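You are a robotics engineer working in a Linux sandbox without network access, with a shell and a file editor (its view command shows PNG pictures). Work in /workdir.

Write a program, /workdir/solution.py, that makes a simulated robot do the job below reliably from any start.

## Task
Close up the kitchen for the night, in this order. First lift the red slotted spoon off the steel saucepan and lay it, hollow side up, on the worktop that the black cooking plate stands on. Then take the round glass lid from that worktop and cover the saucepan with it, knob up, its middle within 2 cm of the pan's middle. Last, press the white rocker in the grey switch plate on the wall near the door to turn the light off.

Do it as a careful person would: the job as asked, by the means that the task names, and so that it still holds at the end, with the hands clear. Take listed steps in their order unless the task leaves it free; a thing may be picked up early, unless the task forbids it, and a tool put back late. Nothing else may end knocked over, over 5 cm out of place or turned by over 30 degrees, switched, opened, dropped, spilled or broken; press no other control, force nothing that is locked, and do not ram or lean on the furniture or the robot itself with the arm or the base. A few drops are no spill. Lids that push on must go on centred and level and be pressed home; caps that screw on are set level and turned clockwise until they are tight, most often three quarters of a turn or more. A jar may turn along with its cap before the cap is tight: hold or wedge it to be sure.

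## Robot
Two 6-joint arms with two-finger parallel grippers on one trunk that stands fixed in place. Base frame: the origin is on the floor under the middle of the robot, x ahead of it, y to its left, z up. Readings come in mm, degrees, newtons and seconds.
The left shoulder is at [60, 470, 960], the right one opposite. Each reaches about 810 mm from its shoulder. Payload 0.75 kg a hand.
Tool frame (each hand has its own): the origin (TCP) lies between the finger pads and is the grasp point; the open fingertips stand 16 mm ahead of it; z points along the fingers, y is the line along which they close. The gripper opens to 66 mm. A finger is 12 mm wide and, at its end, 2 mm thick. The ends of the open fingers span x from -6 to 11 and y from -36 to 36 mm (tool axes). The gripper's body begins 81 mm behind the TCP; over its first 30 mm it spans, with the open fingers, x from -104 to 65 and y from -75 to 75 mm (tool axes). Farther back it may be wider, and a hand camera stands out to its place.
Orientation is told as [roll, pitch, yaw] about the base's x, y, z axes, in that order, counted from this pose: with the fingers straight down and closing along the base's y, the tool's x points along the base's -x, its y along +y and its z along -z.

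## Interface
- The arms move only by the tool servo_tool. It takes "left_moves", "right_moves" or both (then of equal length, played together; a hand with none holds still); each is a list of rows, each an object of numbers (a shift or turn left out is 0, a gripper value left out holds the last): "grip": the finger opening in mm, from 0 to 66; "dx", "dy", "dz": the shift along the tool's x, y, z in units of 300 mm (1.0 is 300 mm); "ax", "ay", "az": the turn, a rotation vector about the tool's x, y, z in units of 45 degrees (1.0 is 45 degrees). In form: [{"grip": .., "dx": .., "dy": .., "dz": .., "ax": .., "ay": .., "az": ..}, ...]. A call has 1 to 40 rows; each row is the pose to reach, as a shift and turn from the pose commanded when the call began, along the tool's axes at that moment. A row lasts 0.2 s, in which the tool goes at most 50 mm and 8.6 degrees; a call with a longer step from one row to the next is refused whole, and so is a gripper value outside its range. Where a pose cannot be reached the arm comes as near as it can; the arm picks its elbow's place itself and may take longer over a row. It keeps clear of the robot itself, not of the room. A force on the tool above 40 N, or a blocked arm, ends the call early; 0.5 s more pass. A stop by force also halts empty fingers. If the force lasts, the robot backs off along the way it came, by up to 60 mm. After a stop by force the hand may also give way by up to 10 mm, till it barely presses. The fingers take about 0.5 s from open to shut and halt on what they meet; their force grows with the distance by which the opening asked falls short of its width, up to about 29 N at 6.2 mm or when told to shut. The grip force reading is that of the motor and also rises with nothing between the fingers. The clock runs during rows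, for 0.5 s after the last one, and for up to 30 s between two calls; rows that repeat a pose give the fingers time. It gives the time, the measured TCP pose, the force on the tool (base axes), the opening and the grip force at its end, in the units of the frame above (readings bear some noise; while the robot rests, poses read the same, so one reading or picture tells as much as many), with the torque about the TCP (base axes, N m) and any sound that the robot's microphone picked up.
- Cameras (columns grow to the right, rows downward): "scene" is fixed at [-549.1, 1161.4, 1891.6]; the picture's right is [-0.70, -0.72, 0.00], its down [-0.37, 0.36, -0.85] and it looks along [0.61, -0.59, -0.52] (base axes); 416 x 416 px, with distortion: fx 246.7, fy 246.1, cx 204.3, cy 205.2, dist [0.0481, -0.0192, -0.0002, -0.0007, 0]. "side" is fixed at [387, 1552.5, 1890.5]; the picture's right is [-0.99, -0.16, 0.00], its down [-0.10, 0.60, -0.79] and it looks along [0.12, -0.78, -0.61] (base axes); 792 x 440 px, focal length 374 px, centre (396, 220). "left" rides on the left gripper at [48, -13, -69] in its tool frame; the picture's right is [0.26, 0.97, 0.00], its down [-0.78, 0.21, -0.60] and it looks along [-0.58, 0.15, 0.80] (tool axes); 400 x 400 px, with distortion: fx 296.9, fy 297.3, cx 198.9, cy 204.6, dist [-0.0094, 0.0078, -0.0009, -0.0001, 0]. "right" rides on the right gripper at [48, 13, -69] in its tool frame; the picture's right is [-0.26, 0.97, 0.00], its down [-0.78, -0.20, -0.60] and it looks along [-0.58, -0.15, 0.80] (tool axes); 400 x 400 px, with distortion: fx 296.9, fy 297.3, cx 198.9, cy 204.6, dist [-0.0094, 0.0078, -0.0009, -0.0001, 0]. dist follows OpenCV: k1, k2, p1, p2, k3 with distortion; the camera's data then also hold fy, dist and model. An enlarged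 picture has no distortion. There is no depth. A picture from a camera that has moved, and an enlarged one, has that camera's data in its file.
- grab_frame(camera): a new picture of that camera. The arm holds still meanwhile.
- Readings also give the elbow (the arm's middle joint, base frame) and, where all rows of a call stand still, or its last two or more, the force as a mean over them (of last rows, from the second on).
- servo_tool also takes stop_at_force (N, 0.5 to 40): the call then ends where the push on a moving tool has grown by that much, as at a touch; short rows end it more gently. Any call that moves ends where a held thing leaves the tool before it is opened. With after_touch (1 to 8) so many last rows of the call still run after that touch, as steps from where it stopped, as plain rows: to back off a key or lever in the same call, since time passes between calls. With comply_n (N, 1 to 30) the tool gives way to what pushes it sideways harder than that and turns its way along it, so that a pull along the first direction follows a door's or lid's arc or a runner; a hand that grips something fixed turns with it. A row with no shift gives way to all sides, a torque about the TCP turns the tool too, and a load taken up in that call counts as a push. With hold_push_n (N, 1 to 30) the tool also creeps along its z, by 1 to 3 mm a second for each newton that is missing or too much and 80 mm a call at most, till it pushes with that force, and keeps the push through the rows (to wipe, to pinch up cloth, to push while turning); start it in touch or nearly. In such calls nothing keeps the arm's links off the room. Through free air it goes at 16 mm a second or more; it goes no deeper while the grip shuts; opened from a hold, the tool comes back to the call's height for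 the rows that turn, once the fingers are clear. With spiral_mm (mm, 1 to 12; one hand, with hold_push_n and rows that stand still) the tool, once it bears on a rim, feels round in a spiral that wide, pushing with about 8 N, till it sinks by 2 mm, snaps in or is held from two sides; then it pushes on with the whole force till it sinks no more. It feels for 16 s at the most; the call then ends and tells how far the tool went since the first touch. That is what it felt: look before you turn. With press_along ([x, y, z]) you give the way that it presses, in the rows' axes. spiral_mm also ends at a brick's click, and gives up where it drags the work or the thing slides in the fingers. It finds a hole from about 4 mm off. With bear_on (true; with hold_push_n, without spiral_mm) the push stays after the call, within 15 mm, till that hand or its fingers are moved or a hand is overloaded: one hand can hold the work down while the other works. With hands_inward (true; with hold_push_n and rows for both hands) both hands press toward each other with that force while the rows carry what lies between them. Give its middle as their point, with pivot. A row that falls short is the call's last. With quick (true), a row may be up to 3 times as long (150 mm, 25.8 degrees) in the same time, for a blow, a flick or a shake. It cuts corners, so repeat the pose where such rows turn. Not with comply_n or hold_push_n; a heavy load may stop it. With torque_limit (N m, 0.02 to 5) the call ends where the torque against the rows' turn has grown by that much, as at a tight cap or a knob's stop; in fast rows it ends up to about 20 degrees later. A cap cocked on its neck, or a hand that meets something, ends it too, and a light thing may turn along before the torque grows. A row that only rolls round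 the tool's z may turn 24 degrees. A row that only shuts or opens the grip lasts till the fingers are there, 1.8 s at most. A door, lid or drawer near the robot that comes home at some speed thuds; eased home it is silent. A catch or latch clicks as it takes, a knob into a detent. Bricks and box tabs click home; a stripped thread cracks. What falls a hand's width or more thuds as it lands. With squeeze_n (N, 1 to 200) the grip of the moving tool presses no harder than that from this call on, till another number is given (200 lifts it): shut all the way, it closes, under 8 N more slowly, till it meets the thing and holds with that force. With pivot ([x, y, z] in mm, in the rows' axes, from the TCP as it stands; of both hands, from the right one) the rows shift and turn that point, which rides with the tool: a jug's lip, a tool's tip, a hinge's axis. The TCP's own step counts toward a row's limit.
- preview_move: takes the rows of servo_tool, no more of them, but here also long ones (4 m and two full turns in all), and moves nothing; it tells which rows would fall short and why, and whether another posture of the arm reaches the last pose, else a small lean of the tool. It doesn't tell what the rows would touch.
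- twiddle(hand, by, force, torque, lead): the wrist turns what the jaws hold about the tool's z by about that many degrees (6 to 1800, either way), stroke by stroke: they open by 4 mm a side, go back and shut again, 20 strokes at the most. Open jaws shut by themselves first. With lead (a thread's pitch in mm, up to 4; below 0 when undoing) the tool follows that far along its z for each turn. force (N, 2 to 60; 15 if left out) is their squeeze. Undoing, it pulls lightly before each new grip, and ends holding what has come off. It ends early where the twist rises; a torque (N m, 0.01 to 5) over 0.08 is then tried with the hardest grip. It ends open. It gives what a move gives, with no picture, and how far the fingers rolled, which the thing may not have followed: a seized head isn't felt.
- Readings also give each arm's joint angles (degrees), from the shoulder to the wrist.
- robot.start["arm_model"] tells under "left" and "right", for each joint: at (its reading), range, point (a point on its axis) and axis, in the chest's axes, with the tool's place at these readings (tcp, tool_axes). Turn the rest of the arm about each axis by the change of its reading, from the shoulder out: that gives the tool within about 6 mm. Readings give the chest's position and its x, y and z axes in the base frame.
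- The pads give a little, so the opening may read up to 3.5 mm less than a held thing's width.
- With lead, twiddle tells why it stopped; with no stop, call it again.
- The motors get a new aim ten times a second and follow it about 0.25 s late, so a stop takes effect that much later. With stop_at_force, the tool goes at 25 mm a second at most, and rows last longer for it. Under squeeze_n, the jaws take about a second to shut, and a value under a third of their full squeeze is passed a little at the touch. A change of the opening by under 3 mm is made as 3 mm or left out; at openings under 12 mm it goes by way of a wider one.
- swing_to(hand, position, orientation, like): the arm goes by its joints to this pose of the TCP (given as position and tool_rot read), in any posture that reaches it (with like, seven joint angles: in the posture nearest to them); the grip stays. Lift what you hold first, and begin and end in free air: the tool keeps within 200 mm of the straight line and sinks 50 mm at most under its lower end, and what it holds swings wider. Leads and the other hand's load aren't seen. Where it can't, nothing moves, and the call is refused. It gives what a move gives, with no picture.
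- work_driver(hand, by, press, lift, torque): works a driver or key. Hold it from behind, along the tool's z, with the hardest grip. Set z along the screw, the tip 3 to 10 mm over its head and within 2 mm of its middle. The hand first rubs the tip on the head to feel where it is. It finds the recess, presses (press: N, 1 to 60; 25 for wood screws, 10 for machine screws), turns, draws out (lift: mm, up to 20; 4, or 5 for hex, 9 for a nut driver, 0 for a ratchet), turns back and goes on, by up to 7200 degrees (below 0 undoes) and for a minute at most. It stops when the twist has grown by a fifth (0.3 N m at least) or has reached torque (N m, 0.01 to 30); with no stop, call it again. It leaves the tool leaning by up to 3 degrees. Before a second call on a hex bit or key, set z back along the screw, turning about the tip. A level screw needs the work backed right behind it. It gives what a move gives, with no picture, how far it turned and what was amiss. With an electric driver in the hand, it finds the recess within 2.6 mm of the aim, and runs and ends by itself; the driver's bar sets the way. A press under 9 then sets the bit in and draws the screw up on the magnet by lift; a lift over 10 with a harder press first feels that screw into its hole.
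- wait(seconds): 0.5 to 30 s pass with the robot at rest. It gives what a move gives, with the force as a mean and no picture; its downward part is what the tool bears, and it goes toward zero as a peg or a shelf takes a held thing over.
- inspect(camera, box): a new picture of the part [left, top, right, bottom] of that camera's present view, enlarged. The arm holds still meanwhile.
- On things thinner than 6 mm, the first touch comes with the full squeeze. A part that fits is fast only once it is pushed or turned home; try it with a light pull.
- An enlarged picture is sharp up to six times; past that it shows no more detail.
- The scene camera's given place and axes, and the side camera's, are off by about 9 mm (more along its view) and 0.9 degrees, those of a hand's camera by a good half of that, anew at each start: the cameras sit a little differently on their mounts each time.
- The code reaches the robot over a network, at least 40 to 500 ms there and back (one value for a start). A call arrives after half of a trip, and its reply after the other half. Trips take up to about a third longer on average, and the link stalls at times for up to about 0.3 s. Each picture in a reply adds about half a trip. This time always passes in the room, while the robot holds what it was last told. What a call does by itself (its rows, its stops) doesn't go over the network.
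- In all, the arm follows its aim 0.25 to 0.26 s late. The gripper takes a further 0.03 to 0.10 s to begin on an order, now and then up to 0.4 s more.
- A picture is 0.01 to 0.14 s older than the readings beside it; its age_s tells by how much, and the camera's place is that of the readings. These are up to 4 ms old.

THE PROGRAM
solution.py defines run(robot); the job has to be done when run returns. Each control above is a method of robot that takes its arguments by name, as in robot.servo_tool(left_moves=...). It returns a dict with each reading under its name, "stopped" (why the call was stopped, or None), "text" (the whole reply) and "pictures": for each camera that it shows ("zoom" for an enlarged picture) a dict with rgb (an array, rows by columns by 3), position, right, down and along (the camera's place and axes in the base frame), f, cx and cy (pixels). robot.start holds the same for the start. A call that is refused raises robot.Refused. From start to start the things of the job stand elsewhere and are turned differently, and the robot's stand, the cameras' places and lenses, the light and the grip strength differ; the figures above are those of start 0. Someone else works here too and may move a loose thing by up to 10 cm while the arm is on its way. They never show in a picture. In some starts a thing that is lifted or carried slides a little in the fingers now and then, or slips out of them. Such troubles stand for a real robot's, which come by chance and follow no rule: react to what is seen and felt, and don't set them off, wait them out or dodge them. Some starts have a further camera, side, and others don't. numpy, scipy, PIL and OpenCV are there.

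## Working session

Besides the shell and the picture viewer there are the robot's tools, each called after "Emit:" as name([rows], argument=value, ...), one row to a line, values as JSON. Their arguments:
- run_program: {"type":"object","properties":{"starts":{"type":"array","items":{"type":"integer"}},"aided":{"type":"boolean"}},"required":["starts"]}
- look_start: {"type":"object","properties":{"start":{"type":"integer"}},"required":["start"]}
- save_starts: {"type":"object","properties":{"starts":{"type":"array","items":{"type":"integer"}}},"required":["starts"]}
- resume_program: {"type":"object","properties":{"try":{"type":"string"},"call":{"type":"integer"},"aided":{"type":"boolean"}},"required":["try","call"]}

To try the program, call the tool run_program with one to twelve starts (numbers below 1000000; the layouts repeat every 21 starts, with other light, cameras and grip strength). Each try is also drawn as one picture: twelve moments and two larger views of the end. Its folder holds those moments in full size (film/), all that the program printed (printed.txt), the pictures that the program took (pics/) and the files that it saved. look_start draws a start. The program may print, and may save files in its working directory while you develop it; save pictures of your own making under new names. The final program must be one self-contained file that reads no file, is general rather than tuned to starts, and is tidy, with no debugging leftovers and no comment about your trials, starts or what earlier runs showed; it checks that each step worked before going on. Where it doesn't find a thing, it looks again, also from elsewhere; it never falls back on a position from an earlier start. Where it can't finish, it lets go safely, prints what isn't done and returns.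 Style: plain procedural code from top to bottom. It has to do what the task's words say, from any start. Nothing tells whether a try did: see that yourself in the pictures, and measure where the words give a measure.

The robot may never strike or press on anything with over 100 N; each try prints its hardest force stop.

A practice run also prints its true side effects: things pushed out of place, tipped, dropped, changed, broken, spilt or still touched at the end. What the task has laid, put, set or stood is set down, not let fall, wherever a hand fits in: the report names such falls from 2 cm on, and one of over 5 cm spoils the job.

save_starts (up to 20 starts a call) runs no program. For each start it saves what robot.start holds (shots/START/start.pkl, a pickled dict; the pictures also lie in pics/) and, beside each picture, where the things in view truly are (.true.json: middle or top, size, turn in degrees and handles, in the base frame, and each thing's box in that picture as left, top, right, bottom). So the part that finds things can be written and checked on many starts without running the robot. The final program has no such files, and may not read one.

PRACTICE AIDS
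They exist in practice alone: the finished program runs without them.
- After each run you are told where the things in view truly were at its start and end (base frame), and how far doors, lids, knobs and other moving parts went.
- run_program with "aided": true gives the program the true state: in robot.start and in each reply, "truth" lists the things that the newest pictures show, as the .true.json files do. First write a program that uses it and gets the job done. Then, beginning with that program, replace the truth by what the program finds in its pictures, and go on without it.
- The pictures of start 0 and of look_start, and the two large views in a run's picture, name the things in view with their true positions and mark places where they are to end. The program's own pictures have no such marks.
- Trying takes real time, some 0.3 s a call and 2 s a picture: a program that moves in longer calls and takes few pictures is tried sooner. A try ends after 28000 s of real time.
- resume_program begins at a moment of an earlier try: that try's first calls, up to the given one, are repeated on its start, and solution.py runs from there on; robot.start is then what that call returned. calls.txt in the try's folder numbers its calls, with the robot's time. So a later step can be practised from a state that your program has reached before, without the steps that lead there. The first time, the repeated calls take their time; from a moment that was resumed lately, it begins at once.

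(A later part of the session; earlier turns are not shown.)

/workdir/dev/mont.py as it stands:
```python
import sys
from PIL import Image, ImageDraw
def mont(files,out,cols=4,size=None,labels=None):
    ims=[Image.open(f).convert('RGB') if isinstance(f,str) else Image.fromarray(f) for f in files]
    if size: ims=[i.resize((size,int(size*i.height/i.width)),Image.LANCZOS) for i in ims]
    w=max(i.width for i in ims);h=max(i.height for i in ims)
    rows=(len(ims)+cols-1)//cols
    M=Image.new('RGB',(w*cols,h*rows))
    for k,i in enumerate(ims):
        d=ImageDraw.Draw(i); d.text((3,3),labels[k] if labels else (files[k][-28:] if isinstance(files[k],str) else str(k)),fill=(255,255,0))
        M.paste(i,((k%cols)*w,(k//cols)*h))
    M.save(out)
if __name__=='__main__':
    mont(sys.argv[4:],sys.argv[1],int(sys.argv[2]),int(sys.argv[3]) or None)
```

View /tmp/a.png

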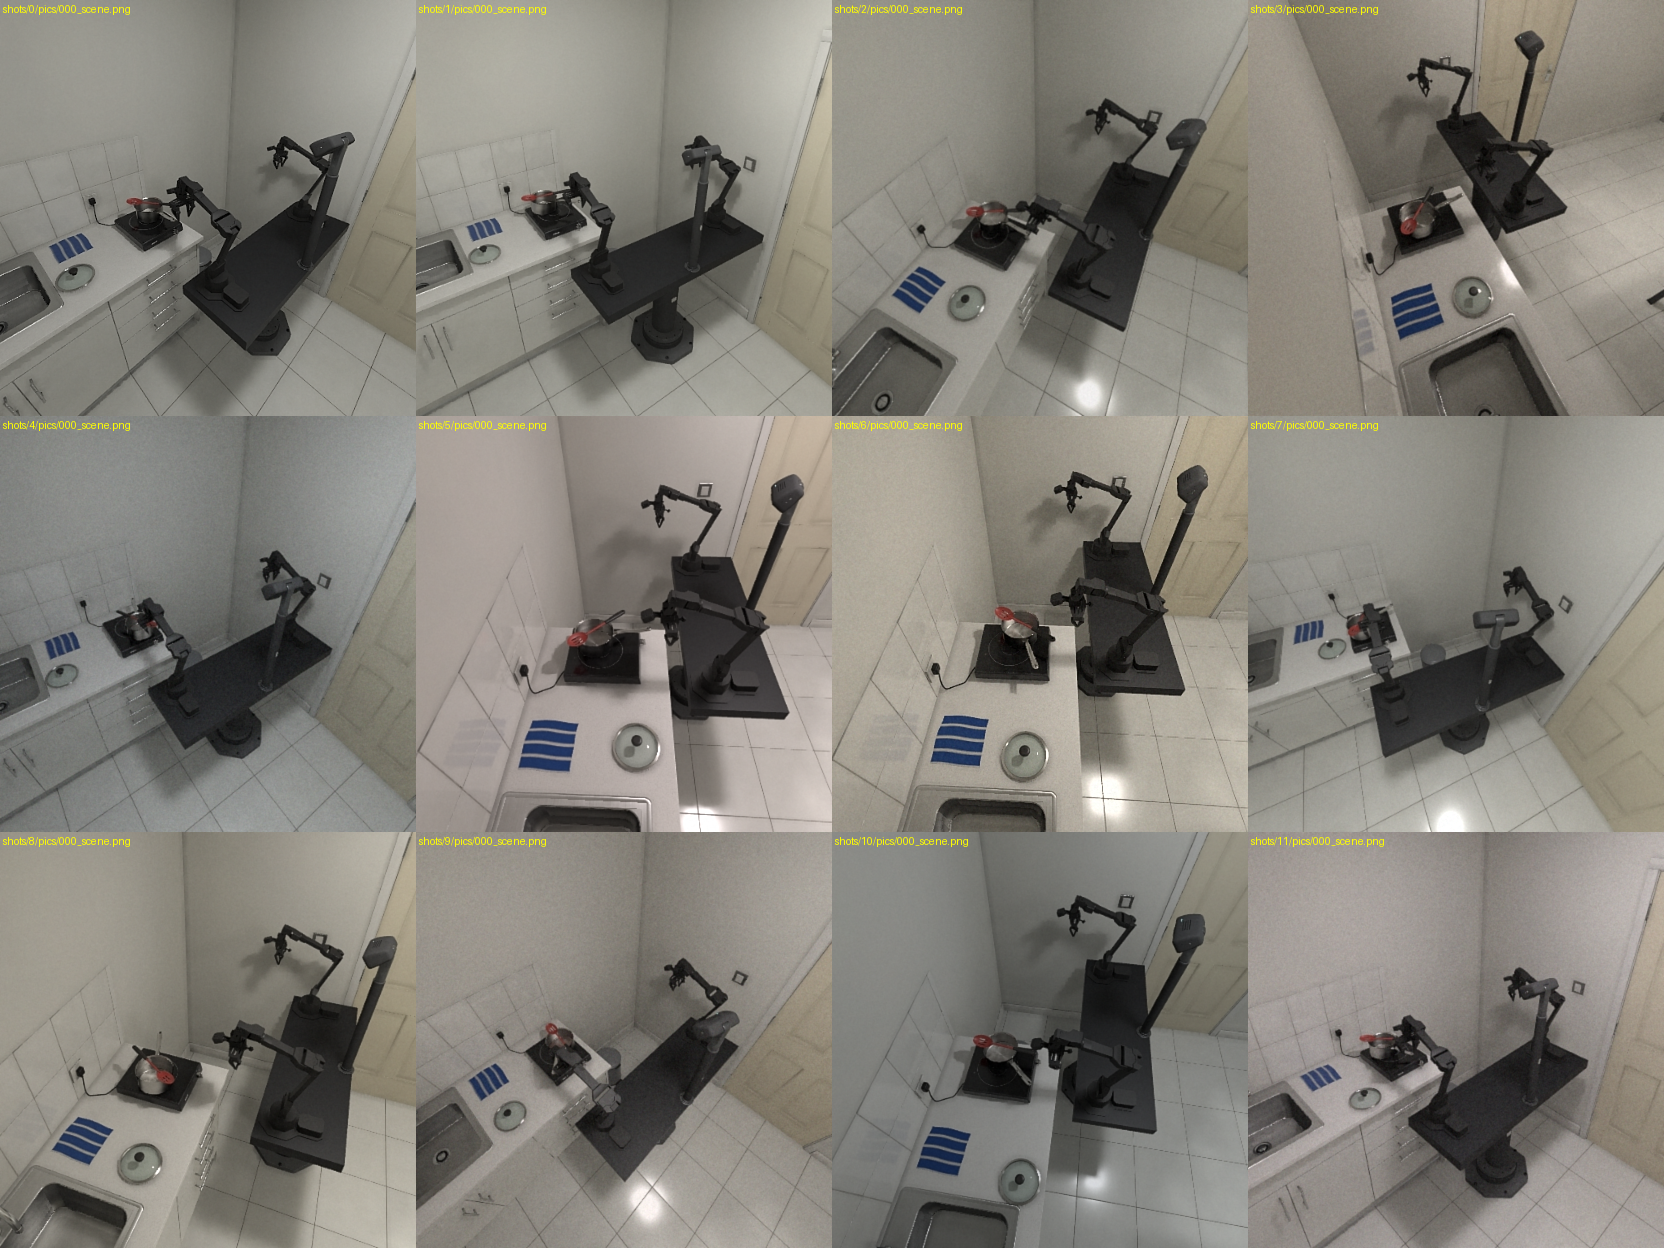

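View /tmp/b.png

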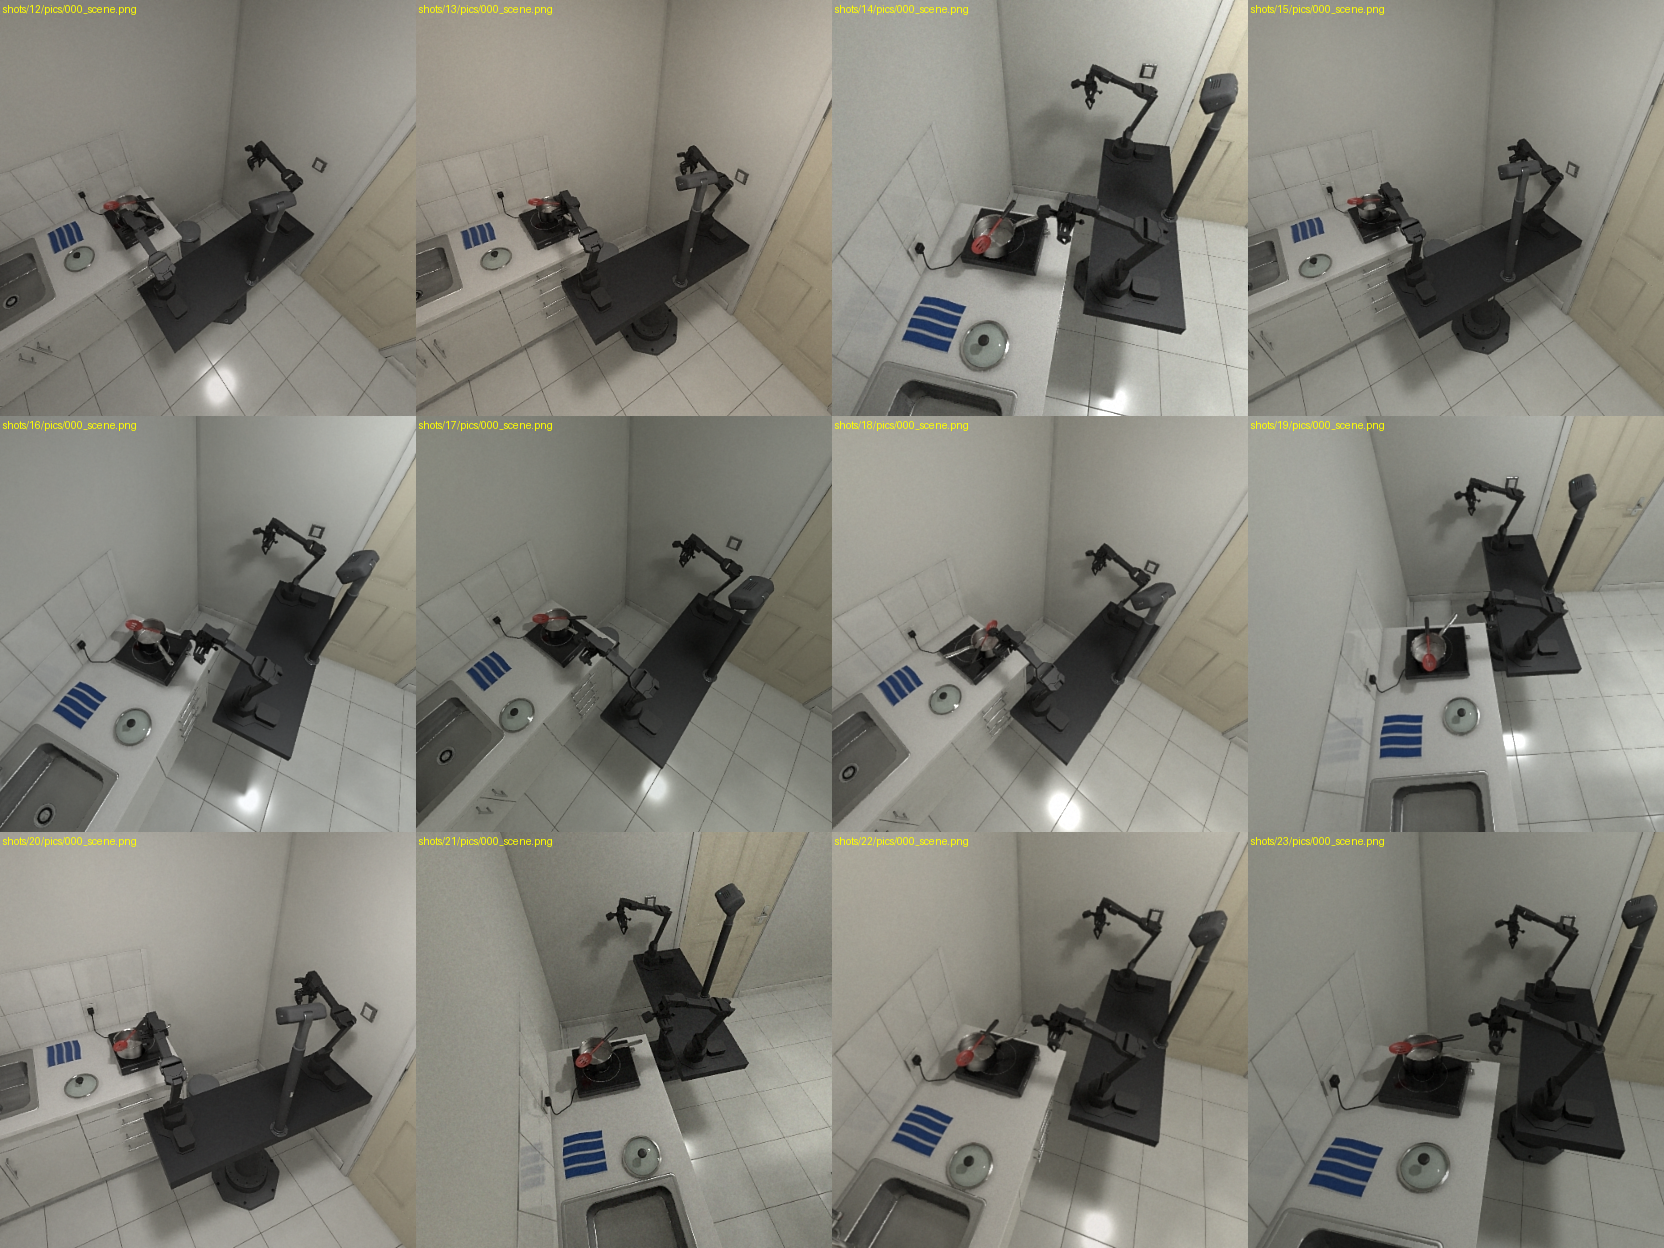

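View /tmp/c.png

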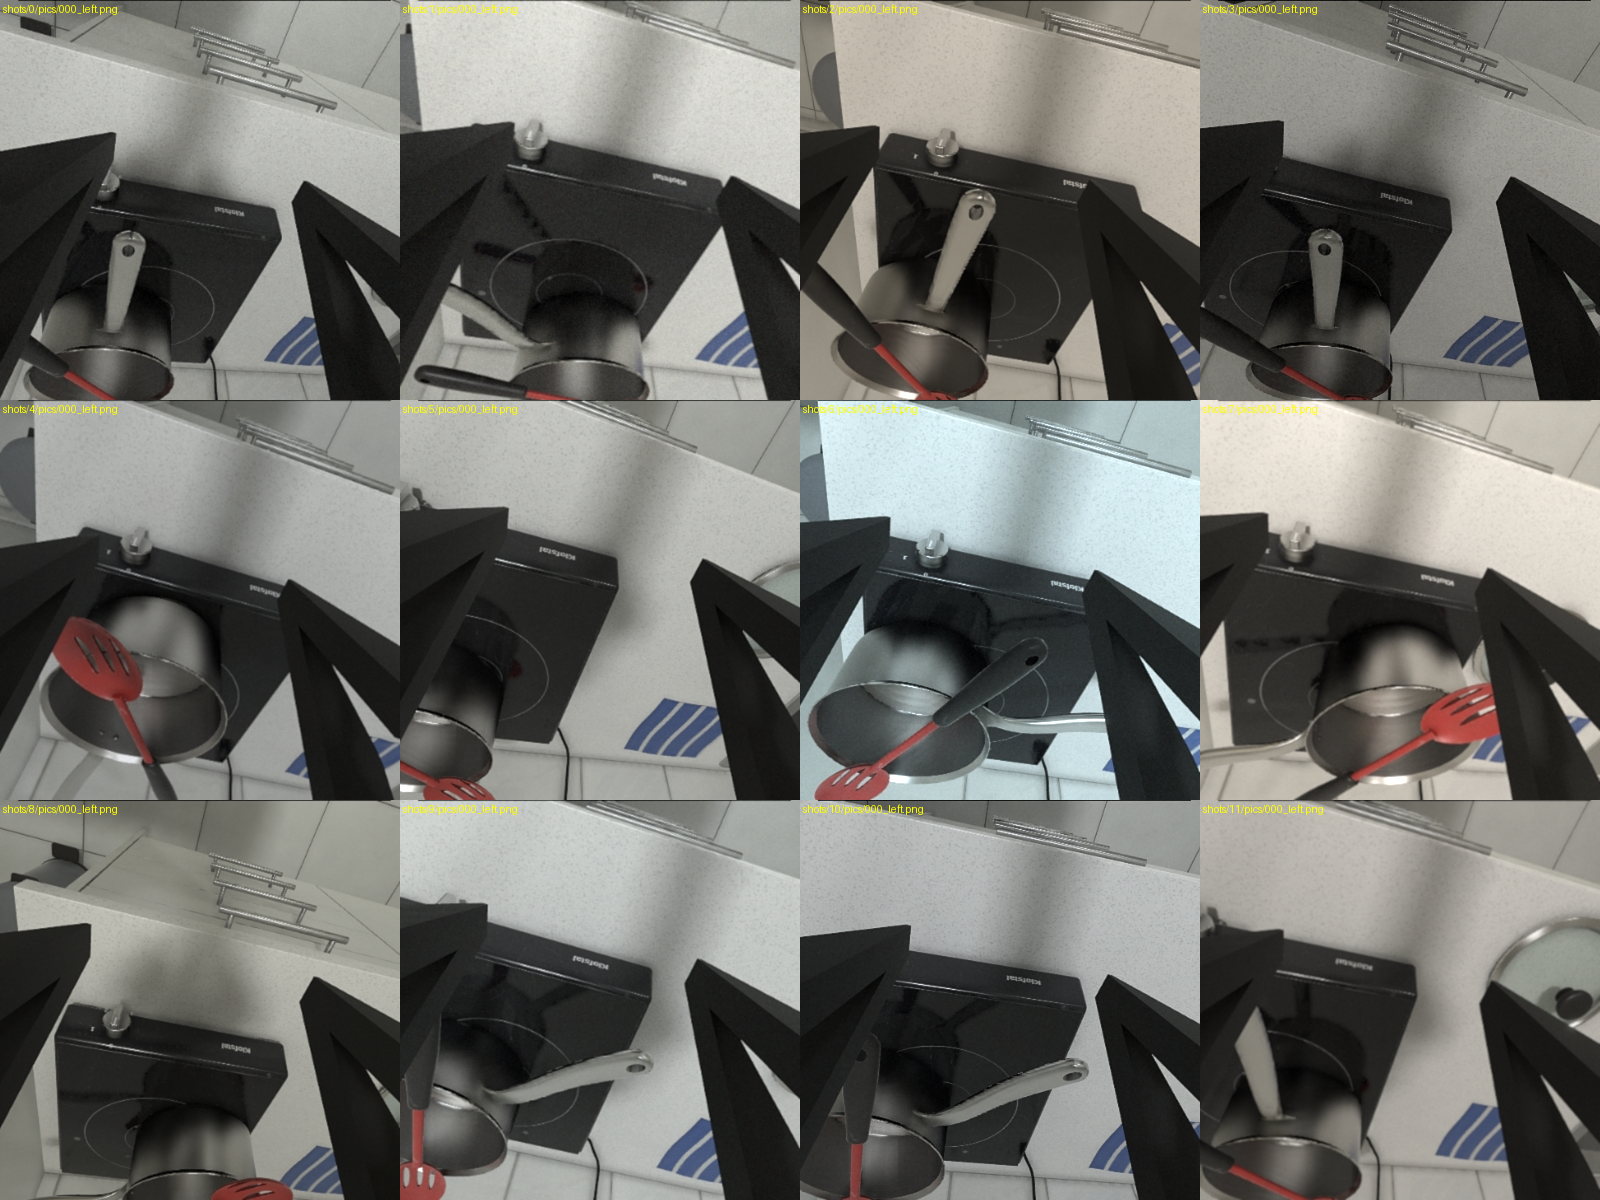

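```bash
cd /workdir; cat > solution.py <<'E'
import numpy as np, pickle, time
from scipy.spatial.transform import Rotation as Rot
R0=np.diag([-1.,1.,-1.])
def rot_of(rpy): return Rot.from_euler('xyz',rpy,degrees=True).as_matrix()@R0
def run(robot):
    log=[]
    def keep(tag,r):
        log.append((tag,{k:v for k,v in r.items()}))
        print('##',tag); print(r['text'])
        return r
    s=robot.start
    tr={t['name']:t for t in s['truth']} if isinstance(s['truth'],list) else s['truth']
    print(s['truth'])
    print([a for a in dir(robot) if not a.startswith('_')])
    keep('z',robot.inspect(camera='side',box=[320,170,450,300]))
    keep('z',robot.inspect(camera='side',box=[335,330,415,410]))
    keep('z',robot.inspect(camera='side',box=[430,40,560,170]))
    keep('z',robot.inspect(camera='scene',box=[110,165,200,255]))
    keep('z',robot.inspect(camera='scene',box=[45,245,105,305]))
    keep('z',robot.inspect(camera='left',box=[0,0,400,400]))
    keep('z',robot.inspect(camera='left',box=[0,100,200,300]))
    keep('g',robot.grab_frame(camera='left'))
    keep('p',robot.preview_move(left_moves=[{'dz':-0.3},{'dz':-0.3,'dx':-1.5}]))
    keep('m',robot.servo_tool(left_moves=[{'dz':-0.1*k/3} for k in range(1,10)]))
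    keep('m',robot.servo_tool(left_moves=[{'grip':30}]*3))
    keep('m',robot.servo_tool(left_moves=[{'grip':0}]*3))
    keep('w',robot.wait(seconds=1))
    keep('s',robot.swing_to(hand='left',position=[450,470,1250],orientation=[0,-30,0]))
    keep('g',robot.grab_frame(camera='left'))
    keep('g',robot.grab_frame(camera='side'))
    pickle.dump(log,open('log.pkl','wb'))
E
```

```text
(no output)
```

Emit:
run_program(starts=[0], aided=true)

```text
start 0: the program ran to its end; ended at 11 s after 16 calls; force stops 0; side effects: none; picture: runs/003_start0/film.png
truly, at the start (base frame, mm): slotted spoon middle [642.0, 442.0, 1078.0], turned 40.0 degrees; right sink unit worktop top [638.0, 678.0, 910.0], turned -90.0 degrees; saucepan lid middle [544.0, 987.0, 939.0], turned 55.0 degrees; saucepan middle [577.0, 456.0, 1024.0], turned -180.0 degrees; light switch rocker middle [50.0, -635.0, 1243.0], turned to 7.0 degrees (shut -7.0, open 7.0); induction plate heat dial middle [447.0, 420.0, 947.0], turned to 210.0 degrees (shut 210.0, open 0.0); induction plate middle [623.0, 500.0, 942.0], turned -90.0 degrees
truly, at the end (base frame, mm): slotted spoon middle [642.0, 442.0, 1078.0], turned 40.0 degrees; right sink unit worktop top [638.0, 678.0, 910.0], turned -90.0 degrees; saucepan lid middle [544.0, 987.0, 939.0], turned 55.0 degrees; saucepan middle [577.0, 456.0, 1024.0], turned -180.0 degrees; light switch rocker middle [50.0, -635.0, 1243.0], turned to 7.0 degrees (shut -7.0, open 7.0); induction plate heat dial middle [447.0, 420.0, 947.0], turned to 210.0 degrees (shut 210.0, open 0.0); induction plate middle [623.0, 500.0, 942.0], turned -90.0 degrees
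truly, parts that move: light switch rocker turns from -7 (shut) to 7 (open) degrees: 7 at the start, 7 to 7 on the way, 7 at the end; induction plate heat dial turns from 210 (shut) to 0 (open) degrees: 210 at the start, 210 to 210 on the way, 210 at the end
.1]
right_elbow: [17.1, -469.9, 1263.0]
left joints allow a turn about the tool's z of: [170.0, -170.0]
chest position: [0.0, 0.2, 960.1]
chest axes: [[1.0, 0.0, 0.0], [0.0, 1.0, 0.0], [0.0, 0.0, 1.0]]
## m
time: 7.7
left_position: [299.3, 469.6, 1240.9]
left_tool_rot: [0.0, 0.0, 0.1]
left_ft_force: [-6.5, -1.0, -11.0]
left_mean force: [-6.75, -0.22, -9.8]
left_ft_torque: [-0.05, -0.02, 0.01]
left_gripper_width: 0.0
left_finger_force: 22.9
left_joint angles: [0.1, -12.1, 0.0, 66.5, 0.0, 125.7, 0.1]
left_elbow: [55.0, 469.9, 1265.8]
right_position: [300.8, -470.0, 1158.2]
right_tool_rot: [0.1, 0.4, -0.2]
right_ft_force: [-0.9, -0.3, -0.5]
right_mean force: [-1.16, -0.11, -0.85]
right_ft_torque: [-0.03, 0.05, 0.0]
right_gripper_width: 66.0
right_finger_force: 0.1
right_joint angles: [0.0, -19.2, 0.0, 90.8, 0.1, 108.9, 0.1]
right_elbow: [17.1, -469.9, 1263.0]
left joints allow a turn about the tool's z of: [170.0, -170.0]
chest position: [0.0, 0.2, 960.1]
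chest axes: [[1.0, 0.0, 0.0], [0.0, 1.0, 0.0], [0.0, 0.0, 1.0]]
## w
time: 9.4
left_position: [299.4, 469.6, 1241.1]
left_tool_rot: [0.0, -0.1, 0.1]
left_ft_force: [-5.5, 0.4, -8.0]
left_mean force: [-6.3, -0.07, -8.81]
left_ft_torque: [0.01, 0.0, 0.01]
left_gripper_width: 0.0
left_finger_force: 22.8
left_joint angles: [0.1, -12.1, 0.0, 66.4, 0.0, 125.7, 0.1]
left_elbow: [55.0, 469.9, 1265.8]
right_position: [300.8, -470.0, 1158.2]
right_tool_rot: [0.1, 0.3, -0.2]
right_ft_force: [-1.1, 0.6, -1.0]
right_mean force: [-0.8, -0.14, -0.55]
right_ft_torque: [0.01, 0.04, -0.01]
right_gripper_width: 66.0
right_finger_force: 0.0
right_joint angles: [0.0, -19.2, 0.0, 90.8, 0.1, 108.9, 0.1]
right_elbow: [17.1, -469.9, 1263.0]
chest position: [0.0, 0.2, 960.1]
chest axes: [[1.0, 0.0, 0.0], [0.0, 1.0, 0.0], [0.0, 0.0, 1.0]]
## s
time: 10.9
left_position: [448.2, 469.1, 1245.1]
left_tool_rot: [-0.2, -29.0, 0.1]
left_ft_force: [-11.0, -0.7, -9.8]
left_ft_torque: [-0.01, 0.36, -0.01]
left_gripper_width: 0.0
left_finger_force: 23.0
left_joint angles: [0.1, -4.6, 0.0, 63.3, 0.1, 92.4, 0.1]
left_elbow: [95.0, 469.9, 1264.0]
right_position: [300.8, -470.0, 1158.2]
right_tool_rot: [0.1, 0.3, -0.2]
right_ft_force: [-1.0, -0.2, 0.0]
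right_ft_torque: [0.03, 0.04, 0.0]
right_gripper_width: 66.0
right_finger_force: 0.0
right_joint angles: [0.0, -19.2, 0.0, 90.8, 0.1, 108.9, 0.1]
right_elbow: [17.1, -469.9, 1263.0]
chest position: [0.0, 0.2, 960.1]
chest axes: [[1.0, 0.0, 0.0], [0.0, 1.0, 0.0], [0.0, 0.0, 1.0]]
## g
taken
## g
taken
```

```bash
cd /workdir; ls -la runs/* runs/*/pics; cat runs/003_start0/calls.txt; grep -v "^right_\|^chest" runs/003_start0/printed.txt | cut -c1-700 | head -90; cat runs/003_start0/pics/*zoom*.json | head -c 3000
```

```text
runs/003_start0:
total 7604
drwxr-xr-x 4 agent agent    4096 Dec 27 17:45 .
drwxr-xr-x 3 agent agent    4096 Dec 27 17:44 ..
-rw-r--r-- 1 agent agent     287 Jan  1  1970 calls.txt
drwxr-xr-x 2 agent agent    4096 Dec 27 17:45 film
-rw-r--r-- 1 agent agent  572219 Jan  1  1970 film.png
-rw-r--r-- 1 agent agent 7176268 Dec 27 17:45 log.pkl
drwxr-xr-x 2 agent agent    4096 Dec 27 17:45 pics
-rw-r--r-- 1 agent agent    5832 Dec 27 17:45 printed.txt
-rw-r--r-- 1 agent agent    1569 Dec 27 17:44 solution.py

runs/003_start0/pics:
total 4060
drwxr-xr-x 2 agent agent   4096 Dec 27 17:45 .
drwxr-xr-x 4 agent agent   4096 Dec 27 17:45 ..
-rw-r--r-- 1 agent agent    273 Jan  1  1970 000_left.json
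-rw-r--r-- 1 agent agent 240711 Jan  1  1970 000_left.png
-rw-r--r-- 1 agent agent    277 Jan  1  1970 000_right.json
-rw-r--r-- 1 agent agent 183229 Jan  1  1970 000_right.png
-rw-r--r-- 1 agent agent    277 Jan  1  1970 000_scene.json
-rw-r--r-- 1 agent agent 215750 Jan  1  1970 000_scene.png
-rw-r--r-- 1 agent agent    196 Jan  1  1970 000_side.json
-rw-r--r-- 1 agent agent 398178 Jan  1  1970 000_side.png
-rw-r--r-- 1 agent agent    197 Jan  1  1970 001_zoom.json
-rw-r--r-- 1 agent agent 414079 Jan  1  1970 001_zoom.png
-rw-r--r-- 1 agent agent    198 Jan  1  1970 002_zoom.json
-rw-r--r-- 1 agent agent 414132 Jan  1  1970 002_zoom.png
-rw-r--r-- 1 agent agent    196 Jan  1  1970 003_zoom.json
-rw-r--r-- 1 agent agent 375930 Jan  1  1970 003_zoom.png
-rw-r--r-- 1 agent agent    198 Jan  1  1970 004_zoom.json
-rw-r--r-- 1 agent agent 240816 Jan  1  1970 004_zoom.png
-rw-r--r-- 1 agent agent    200 Jan  1  1970 005_zoom.json
-rw-r--r-- 1 agent agent 244288 Jan  1  1970 005_zoom.png
-rw-r--r-- 1 agent agent    195 Jan  1  1970 006_zoom.json
-rw-r--r-- 1 agent agent 244937 Jan  1  1970 006_zoom.png
-rw-r--r-- 1 agent agent    194 Jan  1  1970 007_zoom.json
-rw-r--r-- 1 agent agent 223928 Jan  1  1970 007_zoom.png
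-rw-r--r-- 1 agent agent    273 Jan  1  1970 008_left.json
-rw-r--r-- 1 agent agent 239712 Jan  1  1970 008_left.png
-rw-r--r-- 1 agent agent    274 Jan  1  1970 016_left.json
-rw-r--r-- 1 agent agent 229844 Jan  1  1970 016_left.png
-rw-r--r-- 1 agent agent    196 Jan  1  1970 017_side.json
-rw-r--r-- 1 agent agent 399022 Jan  1  1970 017_side.png
1 0.1 s inspect
2 0.4 s inspect
3 0.7 s inspect
4 0.9 s inspect
5 1.2 s inspect
6 1.5 s inspect
7 1.7 s inspect
8 2.0 s grab_frame
9 2.3 s preview_move
10 4.7 s servo_tool
11 6.2 s servo_tool
12 7.7 s servo_tool
13 9.4 s wait
14 10.9 s swing_to
15 11.1 s grab_frame
16 11.3 s grab_frame
[{'name': 'slotted spoon', 'centre': [642.0, 442.0, 1078.0], 'size': [324.0, 66.0, 23.0], 'yaw': 40.0, 'tilt': 1, 'foot_top_z': [1064.0, 1092.0], 'handles': [[563.0, 375.0, 1073.0]]}, {'name': 'right sink unit worktop', 'top': [638.0, 678.0, 910.0], 'size': [747.0, 596.0], 'yaw': -90.0}, {'name': 'saucepan lid', 'centre': [544.0, 987.0, 939.0], 'size': [180.0, 180.0, 58.0], 'yaw': 55.0, 'tilt': 0, 'foot_top_z': [910.0, 968.0], 'handles': [[544.0, 987.0, 962.0]]}, {'name': 'saucepan', 'centre': [577.0, 456.0, 1024.0], 'size': [344.0, 178.0, 97.0], 'yaw': -180.0, 'tilt': 0, 'foot_top_z': [975.0, 1072.0], 'handles': [[468.0, 456.0, 1060.0]]}, {'name': 'light switch rocker', 'centre': [50.0, -63
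['Refused', 'start']
## z
3.38 times; it has an f, cx and cy of its own
## z
5.50 times; it has an f, cx and cy of its own
## z
3.38 times; it has an f, cx and cy of its own
## z
4.62 times; it has an f, cx and cy of its own
## z
6.99 times; it has an f, cx and cy of its own
## z
1.00 times; it has an f, cx and cy of its own
## z
1.99 times; it has an f, cx and cy of its own
## g
taken
## p
left hand would fall short: row 1, 2 (row 1: joint 5 at its end (1 is at the shoulder); short by 9.0 mm and 0.0 degrees; no clear posture reaches the last pose from here)
## m
time: 4.7
left_position: [298.8, 469.5, 1240.4]
left_tool_rot: [0.0, 0.1, 0.1]
left_ft_force: [-11.1, 1.3, -16.8]
left_ft_torque: [-0.04, -0.38, -0.07]
left_gripper_width: 66.0
left_finger_force: 0.1
left_joint angles: [0.1, -12.2, 0.0, 66.6, 0.0, 125.6, 0.1]
left_elbow: [55.0, 469.9, 1265.8]
left hand out of reach, approached as far as the arm can: row 9 (row 9: joint 5 at its end (1 is at the shoulder); short by 8.0 mm and 0.0 degrees)
left joints allow a turn about the tool's z of: [170.0, -170.0]
## m
time: 6.2
left_position: [298.9, 469.5, 1240.8]
left_tool_rot: [0.0, 0.0, 0.1]
left_ft_force: [-6.0, -0.2, -9.0]
left_mean force: [-7.47, 0.03, -11.45]
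left_ft_torque: [-0.02, 0.01, -0.02]
left_gripper_width: 30.0
left_finger_force: 0.1
left_joint angles: [0.1, -12.1, 0.0, 66.5, 0.0, 125.7, 0.1]
left_elbow: [55.0, 469.9, 1265.8]
left joints allow a turn about the tool's z of: [170.0, -170.0]
## m
time: 7.7
left_position: [299.3, 469.6, 1240.9]
left_tool_rot: [0.0, 0.0, 0.1]
left_ft_force: [-6.5, -1.0, -11.0]
left_mean force: [-6.75, -0.22, -9.8]
left_ft_torque: [-0.05, -0.02, 0.01]
left_gripper_width: 0.0
left_finger_force: 22.9
left_joint angles: [0.1, -12.1, 0.0, 66.5, 0.0, 125.7, 0.1]
left_elbow: [55.0, 469.9, 1265.8]
left joints allow a turn about the tool's z of: [170.0, -170.0]
## w
time: 9.4
left_position: [299.4, 469.6, 1241.1]
left_tool_rot: [0.0, -0.1, 0.1]
left_ft_force: [-5.5, 0.4, -8.0]
left_mean force: [-6.3, -0.07, -8.81]
left_ft_torque: [0.01, 0.0, 0.01]
left_gripper_width: 0.0
left_finger_force: 22.8
left_joint angles: [0.1, -12.1, 0.0, 66.4, 0.0, 125.7, 0.1]
left_elbow: [55.0, 469.9, 1265.8]
## s
time: 10.9
left_position: [448.2, 469.1, 1245.1]
left_tool_rot: [-0.2, -29.0, 0.1]
left_ft_force: [-11.0, -0.7, -9.8]
left_ft_torque: [-0.01, 0.36, -0.01]
left_gripper_width: 0.0
left_finger_force: 23.0
left_joint angles: [0.1, -4.6, 0.0, 63.3, 0.1, 92.4, 0.1]
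left_elbow: [95.0, 469.9, 1264.0]
## g
taken
## g
taken
{"position": [387.0, 1552.5, 1890.5], "right": [-0.9875, -0.1577, 0.0], "down": [-0.0963, 0.603, -0.7919], "along": [0.1249, -0.782, -0.6107], "f": 1264.6, "cx": 433.2, "cy": 169.2, "age_s": 0.051}{"position": [387.0, 1552.5, 1890.5], "right": [-0.9875, -0.1577, 0.0], "down": [-0.0963, 0.603, -0.7919], "along": [0.1249, -0.782, -0.6107], "f": 2055.0, "cx": 511.5, "cy": -605.0, "age_s": 0.031}{"position": [387.0, 1552.5, 1890.5], "right": [-0.9875, -0.1577, 0.0], "down": [-0.0963, 0.603, -0.7919], "along": [0.1249, -0.782, -0.6107], "f": 1264.6, "cx": 60.9, "cy": 609.2, "age_s": 0.023}{"position": [-549.1, 1161.4, 1891.6], "right": [-0.6971, -0.717, 0.0], "down": [-0.374, 0.3636, -0.8532], "along": [0.6118, -0.5947, -0.5216], "f": 1139.4, "cx": 433.8, "cy": 185.7, "age_s": 0.028}{"position": [-549.1, 1161.4, 1891.6], "right": [-0.6971, -0.717, 0.0], "down": [-0.374, 0.3636, -0.8532], "along": [0.6118, -0.5947, -0.5216], "f": 1723.7, "cx": 1096.5, "cy": -273.9, "age_s": 0.054}{"position": [252.0, 457.1, 1227.0], "right": [-0.2589, 0.9659, 0.0013], "down": [0.7789, 0.2079, 0.5918], "along": [0.5713, 0.1543, -0.806], "f": 295.9, "cx": 198.8, "cy": 203.5, "age_s": 0.054}{"position": [252.0, 457.1, 1227.0], "right": [-0.2589, 0.9659, 0.0013], "down": [0.7788, 0.208, 0.5918], "along": [0.5713, 0.1543, -0.806], "f": 592.0, "cx": 397.8, "cy": 208.7, "age_s": 0.023}
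```

```bash
cd /workdir; P=runs/003_start0/pics; python3 dev/mont.py /tmp/a.png 2 0 $P/001_zoom.png $P/002_zoom.png $P/003_zoom.png $P/017_side.png; python3 dev/mont.py /tmp/b.png 3 0 $P/004_zoom.png $P/005_zoom.png $P/006_zoom.png $P/007_zoom.png $P/008_left.png $P/016_left.png; tail -c 1500 runs/003_start0/printed.txt; wc runs/003_start0/printed.txt
```

```text
0, 1.0, 0.0], [0.0, 0.0, 1.0]]
## w
time: 9.4
left_position: [299.4, 469.6, 1241.1]
left_tool_rot: [0.0, -0.1, 0.1]
left_ft_force: [-5.5, 0.4, -8.0]
left_mean force: [-6.3, -0.07, -8.81]
left_ft_torque: [0.01, 0.0, 0.01]
left_gripper_width: 0.0
left_finger_force: 22.8
left_joint angles: [0.1, -12.1, 0.0, 66.4, 0.0, 125.7, 0.1]
left_elbow: [55.0, 469.9, 1265.8]
right_position: [300.8, -470.0, 1158.2]
right_tool_rot: [0.1, 0.3, -0.2]
right_ft_force: [-1.1, 0.6, -1.0]
right_mean force: [-0.8, -0.14, -0.55]
right_ft_torque: [0.01, 0.04, -0.01]
right_gripper_width: 66.0
right_finger_force: 0.0
right_joint angles: [0.0, -19.2, 0.0, 90.8, 0.1, 108.9, 0.1]
right_elbow: [17.1, -469.9, 1263.0]
chest position: [0.0, 0.2, 960.1]
chest axes: [[1.0, 0.0, 0.0], [0.0, 1.0, 0.0], [0.0, 0.0, 1.0]]
## s
time: 10.9
left_position: [448.2, 469.1, 1245.1]
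left_tool_rot: [-0.2, -29.0, 0.1]
left_ft_force: [-11.0, -0.7, -9.8]
left_ft_torque: [-0.01, 0.36, -0.01]
left_gripper_width: 0.0
left_finger_force: 23.0
left_joint angles: [0.1, -4.6, 0.0, 63.3, 0.1, 92.4, 0.1]
left_elbow: [95.0, 469.9, 1264.0]
right_position: [300.8, -470.0, 1158.2]
right_tool_rot: [0.1, 0.3, -0.2]
right_ft_force: [-1.0, -0.2, 0.0]
right_ft_torque: [0.03, 0.04, 0.0]
right_gripper_width: 66.0
right_finger_force: 0.0
right_joint angles: [0.0, -19.2, 0.0, 90.8, 0.1, 108.9, 0.1]
right_elbow: [17.1, -469.9, 1263.0]
chest position: [0.0, 0.2, 960.1]
chest axes: [[1.0, 0.0, 0.0], [0.0, 1.0, 0.0], [0.0, 0.0, 1.0]]
## g
taken
## g
taken
 134  828 5832 runs/003_start0/printed.txt
```

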